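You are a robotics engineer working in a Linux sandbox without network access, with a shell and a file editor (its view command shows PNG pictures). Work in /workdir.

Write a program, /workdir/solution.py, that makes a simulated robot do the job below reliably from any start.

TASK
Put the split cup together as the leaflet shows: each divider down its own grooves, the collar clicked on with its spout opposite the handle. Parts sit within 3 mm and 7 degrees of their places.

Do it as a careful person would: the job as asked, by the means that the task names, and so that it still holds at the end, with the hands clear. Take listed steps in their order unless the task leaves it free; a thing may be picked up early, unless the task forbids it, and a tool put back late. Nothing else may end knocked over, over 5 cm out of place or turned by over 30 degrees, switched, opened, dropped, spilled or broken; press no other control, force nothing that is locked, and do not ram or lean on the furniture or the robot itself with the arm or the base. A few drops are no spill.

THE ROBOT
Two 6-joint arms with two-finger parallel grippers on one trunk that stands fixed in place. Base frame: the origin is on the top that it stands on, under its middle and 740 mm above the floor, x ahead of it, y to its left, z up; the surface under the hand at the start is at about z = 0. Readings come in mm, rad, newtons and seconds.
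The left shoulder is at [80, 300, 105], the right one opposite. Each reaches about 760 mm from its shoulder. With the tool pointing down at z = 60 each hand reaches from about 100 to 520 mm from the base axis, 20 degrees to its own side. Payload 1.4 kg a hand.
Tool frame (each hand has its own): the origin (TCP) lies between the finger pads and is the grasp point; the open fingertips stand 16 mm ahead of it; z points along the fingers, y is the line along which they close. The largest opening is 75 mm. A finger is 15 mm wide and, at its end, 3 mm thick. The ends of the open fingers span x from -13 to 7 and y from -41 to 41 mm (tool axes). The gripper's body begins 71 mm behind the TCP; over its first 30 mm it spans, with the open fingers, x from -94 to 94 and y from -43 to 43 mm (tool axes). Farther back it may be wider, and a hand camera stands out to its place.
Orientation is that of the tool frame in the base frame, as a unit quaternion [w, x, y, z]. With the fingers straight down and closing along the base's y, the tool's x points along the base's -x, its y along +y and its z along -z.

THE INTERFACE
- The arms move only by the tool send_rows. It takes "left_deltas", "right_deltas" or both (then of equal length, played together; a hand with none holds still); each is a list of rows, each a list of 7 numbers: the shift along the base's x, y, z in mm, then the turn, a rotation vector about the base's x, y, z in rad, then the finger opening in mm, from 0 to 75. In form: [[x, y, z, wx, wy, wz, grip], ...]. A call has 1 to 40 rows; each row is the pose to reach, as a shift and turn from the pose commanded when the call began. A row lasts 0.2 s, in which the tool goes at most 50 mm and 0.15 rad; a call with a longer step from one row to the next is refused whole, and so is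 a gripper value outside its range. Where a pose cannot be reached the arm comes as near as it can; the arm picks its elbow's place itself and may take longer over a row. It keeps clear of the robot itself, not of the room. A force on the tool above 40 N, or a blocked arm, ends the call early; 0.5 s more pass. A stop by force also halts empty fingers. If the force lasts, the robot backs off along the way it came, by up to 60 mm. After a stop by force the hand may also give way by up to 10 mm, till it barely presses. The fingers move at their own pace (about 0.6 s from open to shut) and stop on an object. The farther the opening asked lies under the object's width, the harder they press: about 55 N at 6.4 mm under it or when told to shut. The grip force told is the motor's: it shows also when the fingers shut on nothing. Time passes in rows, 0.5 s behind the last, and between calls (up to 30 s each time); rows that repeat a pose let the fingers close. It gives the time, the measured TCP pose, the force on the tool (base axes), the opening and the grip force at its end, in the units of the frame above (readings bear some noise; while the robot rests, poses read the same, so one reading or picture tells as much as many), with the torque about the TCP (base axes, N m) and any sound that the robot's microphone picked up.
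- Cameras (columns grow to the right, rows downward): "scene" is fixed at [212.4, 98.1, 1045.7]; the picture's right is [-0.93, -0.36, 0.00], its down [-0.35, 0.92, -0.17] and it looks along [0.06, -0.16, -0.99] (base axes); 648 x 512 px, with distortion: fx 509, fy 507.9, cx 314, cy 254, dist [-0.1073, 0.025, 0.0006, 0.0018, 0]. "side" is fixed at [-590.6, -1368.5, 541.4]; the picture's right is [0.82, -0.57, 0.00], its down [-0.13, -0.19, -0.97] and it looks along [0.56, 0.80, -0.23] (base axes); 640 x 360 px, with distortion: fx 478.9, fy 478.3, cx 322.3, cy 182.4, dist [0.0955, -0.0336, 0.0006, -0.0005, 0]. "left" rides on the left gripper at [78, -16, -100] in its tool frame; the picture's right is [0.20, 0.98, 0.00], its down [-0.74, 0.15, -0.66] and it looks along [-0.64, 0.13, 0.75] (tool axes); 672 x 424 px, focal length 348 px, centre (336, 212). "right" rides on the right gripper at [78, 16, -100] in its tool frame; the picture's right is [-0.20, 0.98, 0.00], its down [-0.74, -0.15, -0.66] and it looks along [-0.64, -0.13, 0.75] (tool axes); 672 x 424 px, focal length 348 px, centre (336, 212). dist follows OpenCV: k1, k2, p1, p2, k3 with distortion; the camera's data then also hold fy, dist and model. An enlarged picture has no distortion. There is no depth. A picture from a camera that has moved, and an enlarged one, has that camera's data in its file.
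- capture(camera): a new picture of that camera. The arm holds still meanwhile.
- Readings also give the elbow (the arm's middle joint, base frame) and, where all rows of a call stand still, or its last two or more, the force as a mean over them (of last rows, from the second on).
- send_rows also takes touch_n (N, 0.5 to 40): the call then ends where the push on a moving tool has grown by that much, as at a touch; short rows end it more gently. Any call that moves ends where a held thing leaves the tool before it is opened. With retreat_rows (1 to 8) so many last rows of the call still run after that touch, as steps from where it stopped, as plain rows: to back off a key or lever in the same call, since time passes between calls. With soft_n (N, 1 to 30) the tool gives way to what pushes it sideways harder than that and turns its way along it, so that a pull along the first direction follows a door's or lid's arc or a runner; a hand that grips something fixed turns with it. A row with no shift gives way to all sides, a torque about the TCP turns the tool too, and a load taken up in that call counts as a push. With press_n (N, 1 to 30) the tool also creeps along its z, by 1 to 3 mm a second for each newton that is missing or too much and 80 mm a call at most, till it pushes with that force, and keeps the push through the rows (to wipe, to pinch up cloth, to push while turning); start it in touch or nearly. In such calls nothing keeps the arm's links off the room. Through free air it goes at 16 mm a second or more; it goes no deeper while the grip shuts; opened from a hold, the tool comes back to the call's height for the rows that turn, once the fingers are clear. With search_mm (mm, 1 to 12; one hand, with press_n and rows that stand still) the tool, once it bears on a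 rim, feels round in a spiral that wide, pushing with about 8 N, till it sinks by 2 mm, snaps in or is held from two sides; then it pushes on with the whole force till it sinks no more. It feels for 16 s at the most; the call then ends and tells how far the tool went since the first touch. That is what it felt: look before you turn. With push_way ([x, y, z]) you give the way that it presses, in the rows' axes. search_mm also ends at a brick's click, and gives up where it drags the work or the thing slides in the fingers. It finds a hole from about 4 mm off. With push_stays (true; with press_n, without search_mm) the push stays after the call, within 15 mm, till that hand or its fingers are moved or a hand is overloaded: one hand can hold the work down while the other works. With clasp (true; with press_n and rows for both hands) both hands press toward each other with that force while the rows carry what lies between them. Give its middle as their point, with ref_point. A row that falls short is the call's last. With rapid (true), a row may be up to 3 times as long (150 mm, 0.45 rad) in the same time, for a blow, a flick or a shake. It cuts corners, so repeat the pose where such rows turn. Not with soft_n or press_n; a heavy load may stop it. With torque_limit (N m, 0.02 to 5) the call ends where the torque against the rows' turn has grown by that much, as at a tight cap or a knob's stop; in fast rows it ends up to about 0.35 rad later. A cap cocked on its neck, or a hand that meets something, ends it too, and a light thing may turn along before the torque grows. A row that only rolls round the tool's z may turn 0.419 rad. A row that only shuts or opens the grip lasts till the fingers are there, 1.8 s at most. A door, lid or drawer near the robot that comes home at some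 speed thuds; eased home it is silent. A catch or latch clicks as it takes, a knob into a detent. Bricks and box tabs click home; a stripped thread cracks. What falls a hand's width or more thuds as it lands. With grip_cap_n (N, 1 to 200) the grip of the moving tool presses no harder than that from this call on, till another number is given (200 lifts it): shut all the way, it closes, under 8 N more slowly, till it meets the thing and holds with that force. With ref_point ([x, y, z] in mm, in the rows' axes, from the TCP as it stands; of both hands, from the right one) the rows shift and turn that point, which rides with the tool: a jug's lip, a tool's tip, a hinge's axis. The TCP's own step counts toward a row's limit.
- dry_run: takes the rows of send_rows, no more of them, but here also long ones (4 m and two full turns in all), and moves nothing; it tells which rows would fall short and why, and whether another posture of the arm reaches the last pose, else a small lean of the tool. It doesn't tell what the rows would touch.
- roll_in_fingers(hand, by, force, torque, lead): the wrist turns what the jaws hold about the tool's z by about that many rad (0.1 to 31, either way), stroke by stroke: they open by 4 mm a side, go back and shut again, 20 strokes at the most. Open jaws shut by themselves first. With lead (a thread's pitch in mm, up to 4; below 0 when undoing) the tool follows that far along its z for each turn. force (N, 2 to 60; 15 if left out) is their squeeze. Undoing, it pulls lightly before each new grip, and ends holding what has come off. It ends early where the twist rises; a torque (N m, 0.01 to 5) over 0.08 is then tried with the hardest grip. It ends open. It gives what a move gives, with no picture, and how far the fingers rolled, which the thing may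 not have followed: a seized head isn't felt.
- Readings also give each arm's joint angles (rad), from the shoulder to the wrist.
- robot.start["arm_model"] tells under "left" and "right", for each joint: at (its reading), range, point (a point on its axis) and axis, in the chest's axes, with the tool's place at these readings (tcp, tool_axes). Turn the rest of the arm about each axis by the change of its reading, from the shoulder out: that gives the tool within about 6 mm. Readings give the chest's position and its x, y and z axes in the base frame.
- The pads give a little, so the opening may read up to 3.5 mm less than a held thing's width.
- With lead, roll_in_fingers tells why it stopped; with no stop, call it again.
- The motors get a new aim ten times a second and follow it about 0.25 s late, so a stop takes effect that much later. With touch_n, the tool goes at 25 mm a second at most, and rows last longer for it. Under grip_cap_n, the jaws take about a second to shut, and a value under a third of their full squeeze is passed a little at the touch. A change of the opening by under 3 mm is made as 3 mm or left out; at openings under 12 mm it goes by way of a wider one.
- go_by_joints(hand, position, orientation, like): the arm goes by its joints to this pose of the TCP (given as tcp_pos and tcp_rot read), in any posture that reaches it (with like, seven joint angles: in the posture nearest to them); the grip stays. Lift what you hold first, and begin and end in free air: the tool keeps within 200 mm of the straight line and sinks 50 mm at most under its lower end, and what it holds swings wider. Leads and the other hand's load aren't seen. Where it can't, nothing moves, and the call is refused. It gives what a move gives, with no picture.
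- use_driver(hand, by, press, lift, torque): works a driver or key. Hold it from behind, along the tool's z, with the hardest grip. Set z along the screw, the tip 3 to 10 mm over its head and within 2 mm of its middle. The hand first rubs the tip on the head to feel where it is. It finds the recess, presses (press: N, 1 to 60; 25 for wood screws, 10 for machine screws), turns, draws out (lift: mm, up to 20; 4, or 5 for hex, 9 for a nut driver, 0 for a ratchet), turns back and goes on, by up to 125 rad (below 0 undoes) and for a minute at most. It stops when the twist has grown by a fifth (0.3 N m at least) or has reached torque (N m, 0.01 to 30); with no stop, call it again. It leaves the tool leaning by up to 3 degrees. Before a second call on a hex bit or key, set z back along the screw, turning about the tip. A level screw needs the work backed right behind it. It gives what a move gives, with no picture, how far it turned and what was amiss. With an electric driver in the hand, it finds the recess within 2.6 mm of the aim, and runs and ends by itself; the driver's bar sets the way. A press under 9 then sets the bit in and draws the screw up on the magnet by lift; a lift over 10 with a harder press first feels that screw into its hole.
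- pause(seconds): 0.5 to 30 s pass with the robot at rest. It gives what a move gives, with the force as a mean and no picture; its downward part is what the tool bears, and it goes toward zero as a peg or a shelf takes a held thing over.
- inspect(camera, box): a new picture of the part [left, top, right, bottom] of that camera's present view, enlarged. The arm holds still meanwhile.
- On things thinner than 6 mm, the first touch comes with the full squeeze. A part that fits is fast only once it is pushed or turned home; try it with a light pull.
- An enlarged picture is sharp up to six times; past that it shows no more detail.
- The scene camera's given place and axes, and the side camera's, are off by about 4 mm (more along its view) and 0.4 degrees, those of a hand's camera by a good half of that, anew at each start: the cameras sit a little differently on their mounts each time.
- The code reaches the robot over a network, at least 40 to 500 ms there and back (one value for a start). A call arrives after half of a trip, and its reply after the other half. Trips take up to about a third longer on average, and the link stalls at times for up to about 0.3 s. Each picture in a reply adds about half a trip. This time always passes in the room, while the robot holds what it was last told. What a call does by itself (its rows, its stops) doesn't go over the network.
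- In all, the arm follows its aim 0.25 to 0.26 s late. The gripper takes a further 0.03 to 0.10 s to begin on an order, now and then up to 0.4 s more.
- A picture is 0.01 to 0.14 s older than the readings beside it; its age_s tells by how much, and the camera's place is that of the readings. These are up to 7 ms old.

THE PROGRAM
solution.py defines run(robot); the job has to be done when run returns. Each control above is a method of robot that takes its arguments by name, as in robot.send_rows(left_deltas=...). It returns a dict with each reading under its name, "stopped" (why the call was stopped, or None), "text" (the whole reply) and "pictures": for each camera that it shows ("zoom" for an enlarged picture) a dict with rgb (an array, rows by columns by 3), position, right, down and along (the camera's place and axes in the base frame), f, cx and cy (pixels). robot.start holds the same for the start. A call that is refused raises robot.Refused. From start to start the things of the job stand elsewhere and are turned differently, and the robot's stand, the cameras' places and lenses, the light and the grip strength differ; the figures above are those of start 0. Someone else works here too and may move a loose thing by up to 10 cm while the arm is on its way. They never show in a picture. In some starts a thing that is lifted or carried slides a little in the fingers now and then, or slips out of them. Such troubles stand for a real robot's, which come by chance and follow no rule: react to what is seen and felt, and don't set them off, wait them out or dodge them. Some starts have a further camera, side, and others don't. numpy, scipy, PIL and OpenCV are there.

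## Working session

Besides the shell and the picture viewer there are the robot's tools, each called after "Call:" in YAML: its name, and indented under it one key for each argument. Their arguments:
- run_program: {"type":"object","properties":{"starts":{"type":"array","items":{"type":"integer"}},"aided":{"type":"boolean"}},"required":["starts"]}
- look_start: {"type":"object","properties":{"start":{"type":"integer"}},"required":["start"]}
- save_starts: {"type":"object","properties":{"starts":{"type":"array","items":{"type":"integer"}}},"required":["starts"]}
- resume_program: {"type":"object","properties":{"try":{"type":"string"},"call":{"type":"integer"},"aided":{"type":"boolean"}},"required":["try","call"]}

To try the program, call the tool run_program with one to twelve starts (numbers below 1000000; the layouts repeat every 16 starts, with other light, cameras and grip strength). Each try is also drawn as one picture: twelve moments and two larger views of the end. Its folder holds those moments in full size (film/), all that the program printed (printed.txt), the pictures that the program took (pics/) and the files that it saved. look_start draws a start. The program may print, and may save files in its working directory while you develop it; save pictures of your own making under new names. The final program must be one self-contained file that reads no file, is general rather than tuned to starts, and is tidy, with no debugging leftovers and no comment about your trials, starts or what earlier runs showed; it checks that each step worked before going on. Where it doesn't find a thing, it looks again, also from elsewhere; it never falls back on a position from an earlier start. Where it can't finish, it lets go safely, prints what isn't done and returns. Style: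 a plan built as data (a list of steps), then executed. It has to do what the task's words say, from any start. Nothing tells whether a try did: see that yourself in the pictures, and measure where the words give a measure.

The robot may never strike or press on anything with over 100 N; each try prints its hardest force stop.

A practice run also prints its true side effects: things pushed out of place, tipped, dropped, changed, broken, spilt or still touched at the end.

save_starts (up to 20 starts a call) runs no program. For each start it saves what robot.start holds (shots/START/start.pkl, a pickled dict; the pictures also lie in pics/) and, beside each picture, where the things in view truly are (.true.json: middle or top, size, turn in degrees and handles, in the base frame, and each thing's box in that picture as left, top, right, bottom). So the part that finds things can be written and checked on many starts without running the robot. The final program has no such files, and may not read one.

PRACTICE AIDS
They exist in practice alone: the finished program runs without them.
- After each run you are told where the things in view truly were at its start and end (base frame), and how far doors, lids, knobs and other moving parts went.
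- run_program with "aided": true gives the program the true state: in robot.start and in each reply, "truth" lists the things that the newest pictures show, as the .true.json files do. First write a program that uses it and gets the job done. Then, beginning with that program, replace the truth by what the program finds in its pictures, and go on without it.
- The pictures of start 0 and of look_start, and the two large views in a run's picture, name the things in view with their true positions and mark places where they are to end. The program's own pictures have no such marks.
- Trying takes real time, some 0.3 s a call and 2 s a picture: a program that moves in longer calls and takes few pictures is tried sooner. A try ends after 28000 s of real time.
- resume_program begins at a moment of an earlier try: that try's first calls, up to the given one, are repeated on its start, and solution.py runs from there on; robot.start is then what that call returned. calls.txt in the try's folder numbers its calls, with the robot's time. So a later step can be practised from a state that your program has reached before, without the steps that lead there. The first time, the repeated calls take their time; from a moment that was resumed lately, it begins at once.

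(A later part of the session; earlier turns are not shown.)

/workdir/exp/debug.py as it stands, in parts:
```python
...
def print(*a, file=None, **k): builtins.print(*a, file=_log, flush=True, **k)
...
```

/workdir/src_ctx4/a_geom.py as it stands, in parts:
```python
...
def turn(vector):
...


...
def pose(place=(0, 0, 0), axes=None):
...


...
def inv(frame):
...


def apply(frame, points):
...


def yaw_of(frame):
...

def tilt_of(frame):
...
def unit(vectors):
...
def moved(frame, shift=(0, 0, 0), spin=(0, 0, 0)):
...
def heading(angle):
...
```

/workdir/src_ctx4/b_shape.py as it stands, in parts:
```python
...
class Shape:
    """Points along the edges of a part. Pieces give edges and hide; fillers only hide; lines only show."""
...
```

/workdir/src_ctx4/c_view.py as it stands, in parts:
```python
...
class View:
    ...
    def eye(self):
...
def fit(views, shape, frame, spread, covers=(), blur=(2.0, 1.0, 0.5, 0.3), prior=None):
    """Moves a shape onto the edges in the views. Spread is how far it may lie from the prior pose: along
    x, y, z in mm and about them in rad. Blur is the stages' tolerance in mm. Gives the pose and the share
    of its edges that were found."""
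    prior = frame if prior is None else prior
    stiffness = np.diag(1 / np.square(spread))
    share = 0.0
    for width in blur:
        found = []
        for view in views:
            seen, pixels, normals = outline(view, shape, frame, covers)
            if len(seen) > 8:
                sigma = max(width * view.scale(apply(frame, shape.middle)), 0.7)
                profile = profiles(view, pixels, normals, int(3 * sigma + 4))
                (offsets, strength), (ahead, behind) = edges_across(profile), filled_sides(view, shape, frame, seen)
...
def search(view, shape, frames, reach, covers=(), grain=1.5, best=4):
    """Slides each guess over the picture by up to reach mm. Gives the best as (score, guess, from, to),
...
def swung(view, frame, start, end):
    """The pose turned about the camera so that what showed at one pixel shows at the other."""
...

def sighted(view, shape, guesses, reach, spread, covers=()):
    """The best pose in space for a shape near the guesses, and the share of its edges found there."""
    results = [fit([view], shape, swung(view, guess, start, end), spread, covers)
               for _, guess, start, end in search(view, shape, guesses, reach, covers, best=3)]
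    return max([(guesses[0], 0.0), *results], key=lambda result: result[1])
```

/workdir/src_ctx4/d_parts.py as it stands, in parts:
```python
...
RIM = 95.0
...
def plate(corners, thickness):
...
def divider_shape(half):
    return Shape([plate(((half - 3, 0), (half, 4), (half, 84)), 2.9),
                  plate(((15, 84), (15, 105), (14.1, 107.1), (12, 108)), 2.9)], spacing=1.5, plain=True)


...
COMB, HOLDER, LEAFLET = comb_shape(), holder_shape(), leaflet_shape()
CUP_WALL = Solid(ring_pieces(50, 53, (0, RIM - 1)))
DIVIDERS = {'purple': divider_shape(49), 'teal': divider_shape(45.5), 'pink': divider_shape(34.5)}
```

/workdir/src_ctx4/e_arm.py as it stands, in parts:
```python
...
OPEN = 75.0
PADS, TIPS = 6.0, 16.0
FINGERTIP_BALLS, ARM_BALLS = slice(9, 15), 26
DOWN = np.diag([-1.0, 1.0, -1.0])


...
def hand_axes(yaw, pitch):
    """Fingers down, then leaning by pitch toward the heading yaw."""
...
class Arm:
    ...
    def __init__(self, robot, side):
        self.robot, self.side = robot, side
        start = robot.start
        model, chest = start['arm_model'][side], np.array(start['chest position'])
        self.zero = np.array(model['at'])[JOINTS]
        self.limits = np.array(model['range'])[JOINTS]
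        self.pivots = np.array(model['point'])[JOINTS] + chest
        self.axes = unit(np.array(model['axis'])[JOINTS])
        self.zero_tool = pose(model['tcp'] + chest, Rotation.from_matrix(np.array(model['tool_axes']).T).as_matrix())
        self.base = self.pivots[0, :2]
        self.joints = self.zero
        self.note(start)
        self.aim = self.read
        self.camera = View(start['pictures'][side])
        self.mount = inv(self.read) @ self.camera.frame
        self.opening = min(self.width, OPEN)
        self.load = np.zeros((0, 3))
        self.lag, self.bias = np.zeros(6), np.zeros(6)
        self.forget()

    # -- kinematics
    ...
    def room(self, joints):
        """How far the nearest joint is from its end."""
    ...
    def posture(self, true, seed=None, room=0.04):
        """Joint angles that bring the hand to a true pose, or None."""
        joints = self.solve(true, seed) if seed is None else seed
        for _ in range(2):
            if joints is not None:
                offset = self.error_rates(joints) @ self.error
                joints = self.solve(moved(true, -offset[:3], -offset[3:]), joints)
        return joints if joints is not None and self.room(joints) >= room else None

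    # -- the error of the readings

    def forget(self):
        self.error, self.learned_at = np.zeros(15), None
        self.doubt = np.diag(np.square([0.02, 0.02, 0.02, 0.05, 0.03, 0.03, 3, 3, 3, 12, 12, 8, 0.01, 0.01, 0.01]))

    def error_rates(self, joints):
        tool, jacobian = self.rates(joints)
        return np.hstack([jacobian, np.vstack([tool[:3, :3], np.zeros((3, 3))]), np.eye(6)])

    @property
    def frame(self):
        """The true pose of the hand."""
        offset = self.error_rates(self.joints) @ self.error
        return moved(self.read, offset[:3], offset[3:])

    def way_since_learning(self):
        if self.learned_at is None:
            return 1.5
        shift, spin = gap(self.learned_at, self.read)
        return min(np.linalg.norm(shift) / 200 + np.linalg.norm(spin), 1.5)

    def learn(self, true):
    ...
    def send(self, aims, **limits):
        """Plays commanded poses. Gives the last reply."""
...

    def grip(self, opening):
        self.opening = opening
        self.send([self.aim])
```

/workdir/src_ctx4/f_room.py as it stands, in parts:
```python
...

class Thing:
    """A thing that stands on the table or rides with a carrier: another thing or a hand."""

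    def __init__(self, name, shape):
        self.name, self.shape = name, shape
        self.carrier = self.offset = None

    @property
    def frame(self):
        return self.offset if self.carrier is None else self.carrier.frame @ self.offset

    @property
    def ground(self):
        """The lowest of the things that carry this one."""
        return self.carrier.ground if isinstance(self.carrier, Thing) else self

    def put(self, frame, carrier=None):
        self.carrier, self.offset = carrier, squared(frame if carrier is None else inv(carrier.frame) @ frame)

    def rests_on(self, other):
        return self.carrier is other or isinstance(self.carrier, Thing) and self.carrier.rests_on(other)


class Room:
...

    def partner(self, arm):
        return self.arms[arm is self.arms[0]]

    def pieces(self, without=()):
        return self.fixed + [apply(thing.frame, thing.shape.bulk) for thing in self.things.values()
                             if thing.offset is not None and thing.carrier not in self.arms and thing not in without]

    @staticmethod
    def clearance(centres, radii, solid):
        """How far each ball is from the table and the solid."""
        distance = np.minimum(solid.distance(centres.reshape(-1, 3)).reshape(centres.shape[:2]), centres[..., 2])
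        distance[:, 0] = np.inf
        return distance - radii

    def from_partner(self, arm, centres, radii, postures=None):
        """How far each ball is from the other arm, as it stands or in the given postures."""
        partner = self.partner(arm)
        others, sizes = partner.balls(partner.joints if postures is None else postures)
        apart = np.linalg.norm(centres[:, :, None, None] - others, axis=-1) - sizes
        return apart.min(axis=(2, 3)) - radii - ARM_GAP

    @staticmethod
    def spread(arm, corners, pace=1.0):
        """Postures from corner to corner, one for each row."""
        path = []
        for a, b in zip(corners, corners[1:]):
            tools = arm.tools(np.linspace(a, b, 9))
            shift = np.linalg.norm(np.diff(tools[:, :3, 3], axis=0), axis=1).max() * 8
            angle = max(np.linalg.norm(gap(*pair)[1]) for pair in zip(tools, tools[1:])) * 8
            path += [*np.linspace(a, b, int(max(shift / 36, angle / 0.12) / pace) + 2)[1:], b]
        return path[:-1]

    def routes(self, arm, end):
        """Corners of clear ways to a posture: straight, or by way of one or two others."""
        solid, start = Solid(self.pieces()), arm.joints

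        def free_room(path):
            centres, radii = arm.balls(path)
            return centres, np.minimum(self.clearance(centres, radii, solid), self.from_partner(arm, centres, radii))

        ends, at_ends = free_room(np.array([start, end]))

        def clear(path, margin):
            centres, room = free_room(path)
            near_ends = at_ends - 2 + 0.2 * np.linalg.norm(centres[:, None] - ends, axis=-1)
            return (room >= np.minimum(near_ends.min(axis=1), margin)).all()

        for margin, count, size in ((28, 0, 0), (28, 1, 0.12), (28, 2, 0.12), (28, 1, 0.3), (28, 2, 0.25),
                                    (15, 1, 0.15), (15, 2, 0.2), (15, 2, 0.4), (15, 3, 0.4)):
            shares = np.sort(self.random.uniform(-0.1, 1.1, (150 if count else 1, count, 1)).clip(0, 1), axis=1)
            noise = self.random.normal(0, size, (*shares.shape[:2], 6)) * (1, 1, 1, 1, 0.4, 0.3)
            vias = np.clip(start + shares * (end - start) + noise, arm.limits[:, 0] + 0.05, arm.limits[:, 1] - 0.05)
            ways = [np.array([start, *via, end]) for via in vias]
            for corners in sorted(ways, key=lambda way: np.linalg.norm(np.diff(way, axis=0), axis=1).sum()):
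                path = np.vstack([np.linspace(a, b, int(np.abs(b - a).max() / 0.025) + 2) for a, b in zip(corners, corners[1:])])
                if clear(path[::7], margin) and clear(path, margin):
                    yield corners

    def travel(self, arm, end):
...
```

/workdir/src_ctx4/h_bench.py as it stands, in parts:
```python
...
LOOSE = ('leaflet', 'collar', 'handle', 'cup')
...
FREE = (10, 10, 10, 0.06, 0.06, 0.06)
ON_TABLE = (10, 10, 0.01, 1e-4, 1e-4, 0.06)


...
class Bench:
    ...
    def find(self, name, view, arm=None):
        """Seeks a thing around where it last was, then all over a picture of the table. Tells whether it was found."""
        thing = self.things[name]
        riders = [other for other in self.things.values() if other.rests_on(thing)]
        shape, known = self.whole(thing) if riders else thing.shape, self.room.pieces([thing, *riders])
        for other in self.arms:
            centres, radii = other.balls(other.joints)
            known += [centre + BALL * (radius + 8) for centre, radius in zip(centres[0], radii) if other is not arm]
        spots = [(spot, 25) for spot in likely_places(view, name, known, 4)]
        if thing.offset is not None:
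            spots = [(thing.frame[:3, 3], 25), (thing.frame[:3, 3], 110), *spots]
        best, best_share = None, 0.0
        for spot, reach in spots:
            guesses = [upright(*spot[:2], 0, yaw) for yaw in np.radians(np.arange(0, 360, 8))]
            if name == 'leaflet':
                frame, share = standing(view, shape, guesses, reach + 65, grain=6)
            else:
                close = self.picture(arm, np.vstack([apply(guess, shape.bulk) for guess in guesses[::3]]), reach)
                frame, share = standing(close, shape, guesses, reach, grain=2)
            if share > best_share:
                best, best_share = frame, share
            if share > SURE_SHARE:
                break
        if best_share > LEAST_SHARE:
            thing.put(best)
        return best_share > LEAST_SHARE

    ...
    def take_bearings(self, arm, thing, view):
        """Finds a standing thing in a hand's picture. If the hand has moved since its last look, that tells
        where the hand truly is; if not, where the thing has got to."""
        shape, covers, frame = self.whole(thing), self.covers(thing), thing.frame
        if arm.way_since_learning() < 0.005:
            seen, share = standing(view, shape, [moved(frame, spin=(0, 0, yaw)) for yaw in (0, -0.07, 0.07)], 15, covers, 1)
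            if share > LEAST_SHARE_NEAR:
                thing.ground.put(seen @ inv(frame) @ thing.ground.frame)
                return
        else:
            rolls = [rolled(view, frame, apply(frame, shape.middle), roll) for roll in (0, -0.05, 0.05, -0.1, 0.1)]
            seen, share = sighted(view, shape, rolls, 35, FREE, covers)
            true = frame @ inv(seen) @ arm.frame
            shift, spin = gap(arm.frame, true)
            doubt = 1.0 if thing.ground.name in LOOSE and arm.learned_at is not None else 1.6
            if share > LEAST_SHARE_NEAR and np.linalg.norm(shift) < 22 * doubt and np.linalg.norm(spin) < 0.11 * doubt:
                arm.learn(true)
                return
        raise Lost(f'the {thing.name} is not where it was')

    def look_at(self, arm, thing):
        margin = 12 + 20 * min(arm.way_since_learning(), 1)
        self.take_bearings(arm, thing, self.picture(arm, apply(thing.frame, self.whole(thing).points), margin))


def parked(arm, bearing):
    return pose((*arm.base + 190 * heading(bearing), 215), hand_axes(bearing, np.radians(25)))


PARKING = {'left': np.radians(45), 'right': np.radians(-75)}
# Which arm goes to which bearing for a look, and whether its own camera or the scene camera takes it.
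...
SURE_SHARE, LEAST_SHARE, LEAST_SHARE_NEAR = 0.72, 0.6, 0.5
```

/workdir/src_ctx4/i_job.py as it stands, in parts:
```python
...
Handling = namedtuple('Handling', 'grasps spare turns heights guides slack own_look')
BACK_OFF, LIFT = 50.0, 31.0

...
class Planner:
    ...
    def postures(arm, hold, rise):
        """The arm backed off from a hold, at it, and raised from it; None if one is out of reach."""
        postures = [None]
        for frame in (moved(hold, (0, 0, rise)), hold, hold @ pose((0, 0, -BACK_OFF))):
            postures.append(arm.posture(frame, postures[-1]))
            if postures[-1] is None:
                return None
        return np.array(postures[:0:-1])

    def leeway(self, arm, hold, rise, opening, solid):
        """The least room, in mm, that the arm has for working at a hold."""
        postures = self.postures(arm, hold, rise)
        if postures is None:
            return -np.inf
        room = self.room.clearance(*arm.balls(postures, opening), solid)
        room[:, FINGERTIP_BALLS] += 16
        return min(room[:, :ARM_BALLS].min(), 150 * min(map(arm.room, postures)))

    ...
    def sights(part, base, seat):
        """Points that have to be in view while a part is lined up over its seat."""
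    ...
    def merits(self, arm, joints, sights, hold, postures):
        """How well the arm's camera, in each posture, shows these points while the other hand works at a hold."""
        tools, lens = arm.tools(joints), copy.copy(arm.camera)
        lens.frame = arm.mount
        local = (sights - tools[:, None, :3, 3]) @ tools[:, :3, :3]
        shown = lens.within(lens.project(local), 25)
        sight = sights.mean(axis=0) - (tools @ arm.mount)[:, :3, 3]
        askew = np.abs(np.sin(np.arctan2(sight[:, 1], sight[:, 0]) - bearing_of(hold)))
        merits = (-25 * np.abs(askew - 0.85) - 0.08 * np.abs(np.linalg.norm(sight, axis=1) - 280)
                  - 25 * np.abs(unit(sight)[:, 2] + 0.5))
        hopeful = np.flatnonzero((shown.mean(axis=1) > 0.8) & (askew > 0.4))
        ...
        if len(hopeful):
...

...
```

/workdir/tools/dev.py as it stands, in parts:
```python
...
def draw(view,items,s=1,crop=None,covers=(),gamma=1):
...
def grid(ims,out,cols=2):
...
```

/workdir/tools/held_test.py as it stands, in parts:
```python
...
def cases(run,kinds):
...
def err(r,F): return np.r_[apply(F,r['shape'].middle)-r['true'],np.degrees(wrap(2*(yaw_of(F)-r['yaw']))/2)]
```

```bash
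cd /workdir; python3 - <<'EOF'
import re
p='src/d_parts.py';s=open(p).read()
s=s.replace("""    return Shape([plate(((half - 3, 0), (half, 4), (half, 84)), 2.9),
                  plate(((15, 84), (15, 105), (14.1, 107.1), (12, 108)), 2.9)], spacing=1.5, plain=True)""",
"""    return Shape([plate(((half - 3, 0.2), (half, 4), (half, 83.8)), 2.9),
                  plate(((14.8, 83.8), (14.8, 105), (13.9, 106.9), (12, 107.8)), 2.9)], spacing=1.5, plain=True)""")
s=s.replace("{'purple': divider_shape(49), 'teal': divider_shape(45.5), 'pink': divider_shape(34.5)}","{'purple': divider_shape(48.75), 'teal': divider_shape(45.25), 'pink': divider_shape(34.15)}")
open(p,'w').write(s)
p='src/c_view.py';s=open(p).read()
s=s.replace('''    """Moves a shape onto the edges in the views. Spread is how far it may lie from the prior pose: along
    x, y, z in mm and about them in rad. Blur is the stages' tolerance in mm. Gives the pose and the share
    of its edges that were found."""
    prior = frame if prior is None else prior
    stiffness = np.diag(1 / np.square(spread))
''','''    """Moves a shape onto the edges in the views. Spread is how far it may lie from the prior pose: along its
    own x, y, z in mm and about them in rad. Blur is the stages' tolerance in mm. Gives the pose and the share
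    of its edges that were found."""
    prior = frame if prior is None else prior
    axes = np.kron(np.eye(2), prior[:3, :3])
    stiffness = axes / np.square(spread) @ axes.T
''')
old=s[s.index('def sighted('):]
s=s.replace(old,'''def slid(view, frame, start, end, middle):
    """The pose shifted likewise, without turning."""
    return moved(frame, apply(swung(view, frame, start, end), middle) - apply(frame, middle))


def sighted(view, shape, guesses, reach, spread, covers=(), swing=False):
    """The best pose in space for a shape near the guesses, and the share of its edges found there."""
    starts = [swung(view, *hit) if swing else slid(view, *hit, shape.middle)
              for _, *hit in search(view, shape, guesses, reach, covers, best=3)]
    results = [fit([view], shape, start, spread, covers) for start in starts]
    return max([(guesses[0], 0.0), *results], key=lambda result: result[1])

''')
open(p,'w').write(s)
p='src/h_bench.py';s=open(p).read()
s=s.replace("sighted(view, shape, rolls, 35, FREE, covers)","sighted(view, shape, rolls, 35, FREE, covers, swing=True)")
open(p,'w').write(s)
EOF
cat > /tmp/f.py <<'EOF'
exec(open('/workdir/tools/held_test.py').read())
rng=np.random.default_rng(0)
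def flat_on_pads(offset, middle):
    k=np.abs(offset[1,:3]).argmax(); a=offset[:3,k]*np.sign(offset[1,k])
    m=apply(offset,middle)
    return pose(m,turn(np.cross(a,(0,1,0))))@pose(-m)@offset
def gauge(r,offset,spread,joint):
    views,covers,hand,shape=r['V'],r['covers'],r['hand'],r['shape']
    guesses=[hand@pose((0,0,PADS),turn((0,a,0)))@pose((0,0,-PADS))@offset for a in (0,-.08,.08,-.17,.17,-.3,.3)]
    res=[]
    for order in ([views,views[::-1]] if len(views)>1 else [views]):
        frame,share=sighted(order[0],shape,guesses,14,spread,covers)
        if len(views)>1:
            frame,_=sighted(order[1],shape,[frame],8,spread,covers)
            frame,share=fit(views,shape,frame,joint,covers)
        res.append((frame,share))
    return max(res,key=lambda x:x[1])
C=[r for run in ('019_start34','019_start36','021_start38','021_start41','021_start43','021_start51') for r in cases(run,['comb'])]
for r in C:
    off=flat_on_pads(inv(r['hand'])@r['frame'],COMB.middle);off=moved(off,rng.normal(0,1.5,3))
    z=(inv(r['things']['collar'])@r['frame'])[2,3]
    o=f"{r['run'][-2:]} x{len(r['V'])} z{z:.0f} old {err(r,r['frame']).round(1)}"
    for sp,j in (((.4,.4,.4,.02,.002,.002),(2,2,2,.02,.002,.002)),):
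        F,s=gauge(r,off,sp,j);o+=f" | {err(r,F).round(1)} t{np.degrees(tilt_of(F)):.1f} {s:.2f}"
    print(o)
EOF
time python3 /tmp/f.py
```

```text
34 x2 z54 old [ 1.1 -0.8 -0.2 -0.1] | [ 1.  -0.7 -0.1  0.4] t1.9 0.85
34 x2 z34 old [ 0.8 -0.9 -0.4 -1. ] | [ 0.6 -0.5 -0.3 -0.1] t0.6 0.74
34 x2 z33 old [ 0.9 -0.6  0.5 -1.5] | [ 0.8 -0.1  0.2 -0.3] t0.1 0.72
34 x2 z22 old [ 1.2 -0.5  0.6 -1.2] | [1.  0.1 0.2 0.2] t1.5 0.67
36 x2 z53 old [ 0.   0.  -0.7 -1.2] | [-0.2  0.3 -0.5 -0.2] t1.2 0.84
36 x2 z33 old [ 0.  -0.4 -0.7 -1.2] | [-0.2  0.2 -0.5  0.5] t0.5 0.74
36 x2 z23 old [ 0.3 -0.1  0.8 -1. ] | [0.1 0.5 0.2 0.5] t0.2 0.64
38 x2 z53 old [-1.  -0.5  0.2  0.4] | [-1.  -0.6  0.2  0.1] t0.9 0.74
38 x2 z33 old [-1.1 -0.2  0.4  0.7] | [-1.1 -0.3  0.4  0.3] t1.1 0.65
38 x2 z20 old [-0.6 -0.2  0.1  0.7] | [-0.7  0.  -0.3  0.5] t0.7 0.59
41 x2 z54 old [ 0.   0.4  0.  -0.2] | [-0.   0.5  0.   0.1] t1.3 0.85
41 x2 z33 old [-0.5  0.  -0.1 -0.9] | [-0.6  0.2 -0.1 -0.3] t0.4 0.77
41 x2 z22 old [-0.2 -0.2  0.1 -1.6] | [-0.4  0.3 -0.3 -0.4] t0.2 0.65
43 x2 z48 old [ 0.8 -1.3 -0.3 -5.1] | [-0.   0.2  0.5 -0.3] t1.5 0.67
43 x2 z34 old [ 0.2 -0.5 -0.6 -1.2] | [-0.2  0.4  0.1  0.2] t0.9 0.62
43 x2 z33 old [ 0.6 -0.2 -0.9 -3.2] | [ 0.1  0.8 -0.2 -0.5] t3.5 0.61
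43 x2 z26 old [ 0.4 -1.5  4.  -5.4] | [-0.4  0.3  4.1  0.3] t2.4 0.53
43 x2 z52 old [ 0.  -0.5 -0.9 -2.5] | [-0.3  0.1 -0.4 -0.5] t2.7 0.74
43 x2 z34 old [ 0.4 -0.2 -0.7 -2.5] | [-0.1  0.8  0.   0.1] t1.4 0.63
43 x2 z30 old [ 0.7 -0.7  2.9 -4.3] | [ 0.1  0.5  3.5 -0.5] t2.3 0.51
43 x2 z51 old [ 0.4  0.3  0.1 -1.2] | [ 0.3  0.6  0.3 -0.4] t3.3 0.71
43 x2 z33 old [ 0.9 -1.5  0.  -3.9] | [ 0.2 -0.1  0.5 -0. ] t0.9 0.59
43 x2 z33 old [ 0.6 -0.4 -0.2 -3.5] | [-0.   0.8  0.3  0. ] t2.1 0.62
43 x2 z26 old [ 1.3 -1.2  3.2 -5.3] | [0.6 0.5 4.4 0.2] t2.0 0.54
43 x2 z53 old [ 0.1 -0.1 -0.5 -1.3] | [-0.1  0.3 -0.2 -0.1] t2.2 0.73
43 x2 z34 old [ 0.5 -0.3 -1.  -2.8] | [-0.   0.8 -0.3 -0.1] t1.1 0.61
43 x2 z34 old [ 0.4 -0.9 -1.1 -2.9] | [-0.1  0.1 -0.4 -0.3] t2.4 0.61
43 x2 z23 old [ 0.9 -2.3  1.3 -6.4] | [ 0.1 -0.5  2.5 -0.3] t1.5 0.51
51 x2 z50 old [ 0.3 -0.7 -0.2  0.3] | [ 0.3 -0.7 -0.2  0.4] t0.5 0.85
51 x2 z32 old [-0.1 -0.5  0.1 -0.2] | [-0.1 -0.4  0.   0.1] t0.4 0.77
51 x2 z33 old [ 0.2 -0.3 -0.7  0.2] | [ 0.2 -0.3 -0.7  0.3] t0.7 0.78
51 x2 z21 old [ 0.3 -0.2 -0.6 -0.3] | [ 0.3 -0.1 -0.6  0. ] t0.3 0.68
real	0m21.585s
user	0m21.103s
sys	0m0.480s
```

```bash
cd /workdir; cat >> /tmp/f.py <<'EOF'
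print()
sp=(.4,.4,.4,.02,.002,.002)
prev=None
for r in C:
    z=(inv(r['things']['collar'])@r['frame'])[2,3]
    if z>45: off=moved(flat_on_pads(inv(r['hand'])@r['frame'],COMB.middle),rng.normal(0,1.5,3))
    F,s=gauge(r,off,sp,(2,2,2,.02,.002,.002))
    F0,s0=fit(r['V'],COMB,r['hand']@off,(1,1,1,.02,.002,.002),r['covers'],blur=(1,.5,.3))
    if z<31: print(r['run'][-2:],f"z{z:.0f} search {err(r,F).round(1)} {s:.2f} stay {err(r,F0).round(1)} {s0:.2f}")
    if r['run'][-2:]=='43' and z<24: grid([draw(v,[(COMB,F0),(COMB,F)],1,covers=r['covers']) for v in r['V']],'v/comb.png')
    off=flat_on_pads(inv(r['hand'])@(F if s>s0+.08 else F0),COMB.middle)
EOF
sed -i 's/^for r in C:$/for r in C[:0]:/;' /tmp/f.py; python3 - <<'EOF'
s=open('/tmp/f.py').read();i=s.rindex('for r in C[:0]:');open('/tmp/f.py','w').write(s[:i]+'for r in C:'+s[i+15:])
EOF
python3 /tmp/f.py; python3 -c "
import cv2;im=cv2.imread('/workdir/v/comb.png');print(im.shape);cv2.imwrite('/workdir/v/comb.png',cv2.resize(im,None,fx=1100/im.shape[1],fy=1100/im.shape[1],interpolation=cv2.INTER_AREA))"
```

```text
34 z22 search [1.1 0.  0.1 0.1] 0.67 stay [1.  0.1 0.2 0.3] 0.67
36 z23 search [0.1 0.5 0.2 0.6] 0.65 stay [0.1 0.5 0.2 0.6] 0.65
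38 z20 search [-0.7  0.  -0.2  0.5] 0.59 stay [-0.7  0.1 -0.1  0.5] 0.59
41 z22 search [-0.4  0.3 -0.3 -0.4] 0.66 stay [-0.4  0.3 -0.3 -0.4] 0.66
43 z26 search [-0.4  0.2  5.5  0.3] 0.54 stay [-0.4  0.3  3.2  0.3] 0.51
43 z30 search [ 0.1  0.5  3.8 -0.4] 0.53 stay [ 0.1  0.5  2.6 -0.4] 0.51
43 z26 search [0.6 0.5 4.4 0.2] 0.54 stay [0.6 0.5 3.6 0.2] 0.54
43 z23 search [ 0.1 -0.4  5.3 -0.1] 0.53 stay [ 0.1 -0.4  2.8 -0.1] 0.51
51 z21 search [ 0.3 -0.1 -0.6  0. ] 0.68 stay [ 0.3 -0.1 -0.6  0.1] 0.68
(424, 1344, 3)
```

View /workdir/v/comb.png

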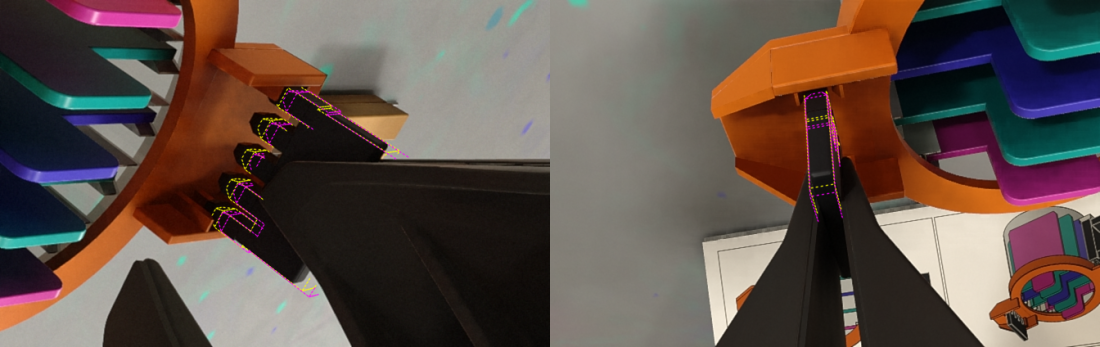

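```bash
cd /workdir; python3 - <<'EOF'
s=open('/tmp/f.py').read();s=s[:s.index('print()')]
s+='''
sp=(.4,.4,.4,.02,.002,.002)
for r in C:
    z=(inv(r['things']['collar'])@r['frame'])[2,3]
    if z>45: off=moved(flat_on_pads(inv(r['hand'])@r['frame'],COMB.middle),rng.normal(0,1.5,3))
    o=f"{r['run'][-2:]} z{z:.0f} belief {err(r,r['hand']@off)[:3].round(1)}"
    for v in r['V']:
        F,s=sighted(v,COMB,[r['hand']@off],12,sp,r['covers']);o+=f" | {err(r,F)[:3].round(1)} {s:.2f}"
    if z<31 or r['run'][-2:]=='43': print(o)
    if z>31: off=flat_on_pads(inv(r['hand'])@gauge(r,off,sp,(2,2,2,.02,.002,.002))[0],COMB.middle)
'''
open('/tmp/f2.py','w').write(s)
EOF
python3 /tmp/f2.py; grep -A14 "STEP 8" runs/021_start43/*.txt | grep -v "^--" | cut -d- -f2- | cut -c1-150 | head -3; grep -B4 "at 7:" runs/021_start43/log.txt runs/021_start43/printed.txt 2>/dev/null | tail -8 | cut -c1-230
```

```text
34 z22 belief [1.  0.2 0.4] | [1.  0.  0.2] 0.62 | [-0.9  0.2 -2. ] 0.56
36 z23 belief [0.3 0.4 0.7] | [0.1 0.4 0.1] 0.61 | [ 4.8 -0.1  5.9] 0.52
38 z20 belief [-1.2  0.1  0.7] | [-0.8  0.3 -0.1] 0.53 | [-1.4 -0.6 -0.4] 0.68
41 z22 belief [-0.3  0.  -0. ] | [-0.3  0.  -0.5] 0.58 | [-0.3  0.4 -0.2] 0.79
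43 z48 belief [3.2 0.6 2.2] | [0.1 0.  0.4] 0.74 | [ 7.9  6.3 10.6] 0.56
43 z34 belief [-0.1  0.6  0.1] | [-0.2  0.3  0.1] 0.66 | [-0.1  0.6 -0.2] 0.51
43 z33 belief [-0.2  0.7 -0.4] | [ 0.2  0.6 -0.3] 0.66 | [ 0.1  0.8 -0.3] 0.48
43 z26 belief [-0.2  0.   0.5] | [-0.  -0.5  1.7] 0.47 | [-0.2  0.5  0.4] 0.61
43 z52 belief [ 1.3 -0.4 -0.2] | [ 0.  -0.7 -0.9] 0.80 | [ 0.   0.4 -1.2] 0.59
43 z34 belief [-0.3  1.3  0.9] | [-0.2  1.1  0.3] 0.67 | [-0.3  0.7  0.2] 0.51
43 z30 belief [ 0.2  1.3 -0.1] | [ 0.3 -0.   2.1] 0.53 | [ 0.4  0.9 -0.6] 0.54
43 z51 belief [-1.2  0.9  0.2] | [0.1 0.8 0.5] 0.76 | [0.  0.4 0.4] 0.59
43 z33 belief [0.6 0.2 0.9] | [ 0.2 -0.3  0.8] 0.62 | [ 0.3 -0.   0.2] 0.48
43 z33 belief [-0.1  0.7  0.5] | [0.1 0.6 0.2] 0.67 | [-0.1  0.8  0.1] 0.53
43 z26 belief [0.1 0.5 1.1] | [0.6 0.4 1.2] 0.50 | [0.5 0.5 1. ] 0.60
43 z53 belief [-0.5 -2.1 -1.5] | [ 0.6 -1.4 -1. ] 0.80 | [-0.2  0.2 -0.2] 0.58
43 z34 belief [ 0.1  1.  -0.2] | [ 0.   0.6 -0.3] 0.67 | [ 0.   0.9 -0.6] 0.47
43 z34 belief [ 0.3  0.2 -0.6] | [ 0.  -0.2 -0.5] 0.67 | [ 0.1  0.3 -1. ] 0.49
43 z23 belief [-0.1 -0.4  0.9] | [ 0.3 -0.7  1.7] 0.49 | [ 0.1 -0.4  0.7] 0.61
51 z21 belief [ 0.5 -0.1 -0.4] | [ 0.4 -0.3 -0.7] 0.65 | [ 0.7 -0.1 -0.2] 0.75
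runs/021_start43/printed.txt:#302 ===== STEP 8 fit_part comb
#302 t=794 CHOOSE comb: right lee 11 w 5 pitch 12 bearing 90 final True to [ 400.5 -209.    99.2] y-46.0 t[-0.  0.]
  #304 travel right -> [ 512.8 -401.8   91.4] off [ 1.   0.1 -3.7] 
runs/021_start43/printed.txt-  held comb x2 share 0.55 tool-in-part [ 1.8  2.  24.2] pitch 14.0 w 4.1 F [4.2 1.  1.5] REL [64.  -0.7 26.2] y-2.3 t[0.8 0.4] ERR [ 1.3 -1.2  3.2] yaw -5.3 tilts 2,0
runs/021_start43/printed.txt:    #370 at 7: aside 1.6 above 5.2 [ 2.  -0.7]
--
runs/021_start43/printed.txt-  held comb x2 share 0.60 tool-in-part [ 3.1  2.  26.8] pitch 14.0 w 4.1 F [3.2 1.3 2.6] REL [61.9  0.3 34. ] y0.1 t[0.1 0.2] ERR [ 0.4 -0.9 -1.1] yaw -2.9 tilts 3,0
runs/021_start43/printed.txt-    #385 at 19: aside 0.3 above 1.0 [-0.1  0.3]
runs/021_start43/printed.txt-  #388 right sees collar share 0.78 hand off [-0.  -0.5  0.6] [-0.2  0.1  0. ]
runs/021_start43/printed.txt-  held comb x2 share 0.57 tool-in-part [ 1.6  2.2 25.8] pitch 14.5 w 4.1 F [4.2 1.5 2.4] REL [64.3 -0.9 23.3] y-4.4 t[1.4 0.5] ERR [ 0.9 -2.3  1.3] yaw -6.4 tilts 2,0
runs/021_start43/printed.txt:    #390 at 7: aside 2.2 above 2.3 [ 2.3 -0.9]
```

```bash
cd /workdir
python3 - <<'EOF'
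def edit(p,*pairs):
    s=open(p).read()
    for a,b in pairs:
        assert s.count(a)==1,(p,a,s.count(a)); s=s.replace(a,b)
    open(p,'w').write(s)
edit('src/e_arm.py',
("PADS, TIPS = 6.0, 16.0\n","PADS, TIPS = 6.0, 16.0\nBACK_OFF = 50.0\nELBOW, WRIST, ELBOW_STRAIGHT = 2, 3, 0.22\n"),
("        self.pivots = np.array(model['point'])","        self.limits[ELBOW, 0] = ELBOW_STRAIGHT + 0.05\n        self.pivots = np.array(model['point'])"),
("        self.forget()\n","""        self.error, self.learned_at = np.zeros(15), None
        self.doubt = np.diag(np.square([0.02, 0.02, 0.02, 0.05, 0.03, 0.03, 3, 3, 3, 12, 12, 8, 0.01, 0.01, 0.01]))
"""),
("""    # -- the error of the readings

    def forget(self):
        self.error, self.learned_at = np.zeros(15), None
        self.doubt = np.diag(np.square([0.02, 0.02, 0.02, 0.05, 0.03, 0.03, 3, 3, 3, 12, 12, 8, 0.01, 0.01, 0.01]))

""","""    def relaxed(self, true, seed=None):
        \"\"\"The pose, leaning outward by as much as the wrist needs to keep off its end.\"\"\"
        axis = np.cross(unit(np.r_[true[:2, 3] - self.base, 0]), (0, 0, 1))
        for _ in range(3):
            seed = self.posture(true, seed, room=-1)
            excess = 0 if seed is None else seed[WRIST] - self.limits[WRIST, 1] + 0.13
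            if excess < 0.01:
                break
            true = moved(true, spin=min(excess, 0.25) * axis)
        return true

    def backed(self, hold, distance=BACK_OFF, seed=None):
        return self.relaxed(hold @ pose((0, 0, -distance)), seed)

    # -- the error of the readings: offsets of the joints, of the tool and of the whole arm

"""),
("""            return 1.5
        shift""","""            return 2.0
        shift"""),
("""    def grip(self, opening):
        self.opening = opening
        self.send([self.aim])
""","""    def grip(self, opening):
        self.opening = opening
        for _ in range(3):
            if not self.send([self.aim])['stopped']:
                break
"""))
edit('src/f_room.py',
("""    def routes(self, arm, end):
        \"\"\"Corners of clear ways to a posture: straight, or by way of one or two others.\"\"\"
""","""    @staticmethod
    def exits(arm, joints):
        \"\"\"Postures above this one, and one with the hand drawn in.\"\"\"
        hand = arm.true_pose(joints)
        frames = [arm.relaxed(moved(hand, (0, 0, rise)), joints) for rise in (30, 60, 100, 150)]
        frames.append(parked(arm, np.arctan2(*(hand[:2, 3] - arm.base)[::-1])))
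        postures = [arm.posture(frame, joints) for frame in frames]
        return [joints] + [posture for posture in postures if posture is not None]

    def detours(self, arm, start, end):
        \"\"\"Batches of ways between two postures, the plainest first.\"\"\"
        yield [np.array([start, end])]
        yield [np.array([start, *vias, end]) for vias in itertools.product(self.exits(arm, start), self.exits(arm, end))]
        for count, size in ((1, 0.12), (2, 0.12), (1, 0.3), (2, 0.25), (3, 0.35)):
            shares = np.sort(self.random.uniform(-0.1, 1.1, (150, count, 1)).clip(0, 1), axis=1)
            noise = self.random.normal(0, size, (150, count, 6)) * (1, 1, 1, 1, 0.4, 0.3)
            vias = np.clip(start + shares * (end - start) + noise, arm.limits[:, 0] + 0.05, arm.limits[:, 1] - 0.05)
            yield [np.array([start, *via, end]) for via in vias]

    def routes(self, arm, end):
        \"\"\"Corners of clear ways to a posture, the roomy and short ones first.\"\"\"
"""),
("""        for margin, count, size in ((28, 0, 0), (28, 1, 0.12), (28, 2, 0.12), (28, 1, 0.3), (28, 2, 0.25),
                                    (15, 1, 0.15), (15, 2, 0.2), (15, 2, 0.4), (15, 3, 0.4)):
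            shares = np.sort(self.random.uniform(-0.1, 1.1, (150 if count else 1, count, 1)).clip(0, 1), axis=1)
            noise = self.random.normal(0, size, (*shares.shape[:2], 6)) * (1, 1, 1, 1, 0.4, 0.3)
            vias = np.clip(start + shares * (end - start) + noise, arm.limits[:, 0] + 0.05, arm.limits[:, 1] - 0.05)
            ways = [np.array([start, *via, end]) for via in vias]
            for corners in sorted(ways, key=lambda way: np.linalg.norm(np.diff(way, axis=0), axis=1).sum()):
                path = np.vstack([np.linspace(a, b, int(np.abs(b - a).max() / 0.025) + 2) for a, b in zip(corners, corners[1:])])
                if clear(path[::7], margin) and clear(path, margin):
                    yield corners
""","""        for margin in (28, 15):
            for ways in self.detours(arm, start, end):
                for corners in sorted(ways, key=lambda way: np.linalg.norm(np.diff(way, axis=0), axis=1).sum()):
                    path = np.vstack([np.linspace(a, b, int(np.abs(b - a).max() / 0.025) + 2)
                                      for a, b in zip(corners, corners[1:])])
                    if clear(path[::7], margin) and clear(path, margin):
                        yield corners
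"""),
("""        for a, b in zip(corners, corners[1:]):
            tools = arm.tools(np.linspace(a, b, 9))
""","""        for a, b in zip(corners, corners[1:]):
            if np.array_equal(a, b):
                continue
            tools = arm.tools(np.linspace(a, b, 9))
"""),
("class Thing:","""def parked(arm, bearing):
    return pose((*arm.base + 190 * heading(bearing), 215), hand_axes(bearing, np.radians(25)))


class Thing:"""))
edit('src/e_arm.py',
("""    @property
    def frame(self):
        \"\"\"The true pose of the hand.\"\"\"
        offset = self.error_rates(self.joints) @ self.error
""","""    def true_pose(self, joints):
        offset = self.error_rates(joints) @ self.error
        return moved(self.tools(joints)[0], offset[:3], offset[3:])

    @property
    def frame(self):
        \"\"\"The true pose of the hand.\"\"\"
        offset = self.error_rates(self.joints) @ self.error
"""))
edit('src/h_bench.py',
("""def parked(arm, bearing):
    return pose((*arm.base + 190 * heading(bearing), 215), hand_axes(bearing, np.radians(25)))


""",""),
("""            seen, share = sighted(view, shape, rolls, 35, FREE, covers, swing=True)
""","""            seen, share = sighted(view, shape, rolls, 22 + 15 * arm.way_since_learning(), FREE, covers, swing=True)
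"""),
("""            doubt = 1.0 if thing.ground.name in LOOSE and arm.learned_at is not None else 1.6
            if share > LEAST_SHARE_NEAR and np.linalg.norm(shift) < 22 * doubt and np.linalg.norm(spin) < 0.11 * doubt:
""","""            limit = 24 if thing.ground.name in LOOSE and arm.learned_at is not None else 58
            if share > LEAST_SHARE_NEAR and np.linalg.norm(shift) < limit and np.linalg.norm(spin) < 0.06 + limit / 400:
"""),
("margin = 12 + 20 * min(arm.way_since_learning(), 1)","margin = 12 + 17 * arm.way_since_learning()"),
("""        best, best_share = None, 0.0
""","""        yaws = np.radians(np.arange(0, 360, 8))
        if name == 'cup' and thing.offset is not None:
            yaws = yaw_of(thing.frame) + np.radians(np.arange(-88, 89, 8))
        best, best_share = None, 0.0
"""),
("for yaw in np.radians(np.arange(0, 360, 8))]","for yaw in yaws]"),
("ON_TABLE = (10, 10, 0.01, 1e-4, 1e-4, 0.06)\n",""))
edit('src/i_job.py',
("BACK_OFF, LIFT = 50.0, 31.0","LIFT = 31.0"),
("""        postures = [None]
        for frame in (moved(hold, (0, 0, rise)), hold, hold @ pose((0, 0, -BACK_OFF))):
            postures.append(arm.posture(frame, postures[-1]))
            if postures[-1] is None:
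                return None
        return np.array(postures[:0:-1])
""","""        raised = arm.posture(moved(hold, (0, 0, rise)))
        at = None if raised is None else arm.posture(hold, raised)
        back = None if at is None else arm.posture(arm.backed(hold, seed=at), at)
        return None if back is None else np.array([back, at, raised])
"""),
("        return min(room[:, :ARM_BALLS].min(), 150 * min(map(arm.room, postures)))",
 "        return min(room[:, :ARM_BALLS].min(), 150 * min(map(arm.room, postures)),\n                   26 * (postures[:, ELBOW].min() - ELBOW_STRAIGHT) ** 2)"),
("sight = sights.mean(axis=0) - (tools @ arm.mount)[:, :3, 3]","sight = (*sights.mean(axis=0)[:2], RIM + 10) - (tools @ arm.mount)[:, :3, 3]"),
("unit(sight)[:, 2] + 0.5)","unit(sight)[:, 2] + 0.58)"))
EOF
grep -n "forget\|BACK_OFF" src/*.py exp/debug.py | cut -c1-120
```

```text
src/e_arm.py:8:BACK_OFF = 50.0
src/e_arm.py:127:    def backed(self, hold, distance=BACK_OFF, seed=None):
src/j_work.py:27:            before = part.frame @ grasp.frame @ pose((0, 0, -BACK_OFF))
src/j_work.py:50:            arm.glide(arm.frame @ pose((0, 0, -BACK_OFF)))
src/j_work.py:60:        arm.glide(arm.frame @ pose((0, 0, -BACK_OFF)), 8)
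src/j_work.py:222:            arm.forget()
```

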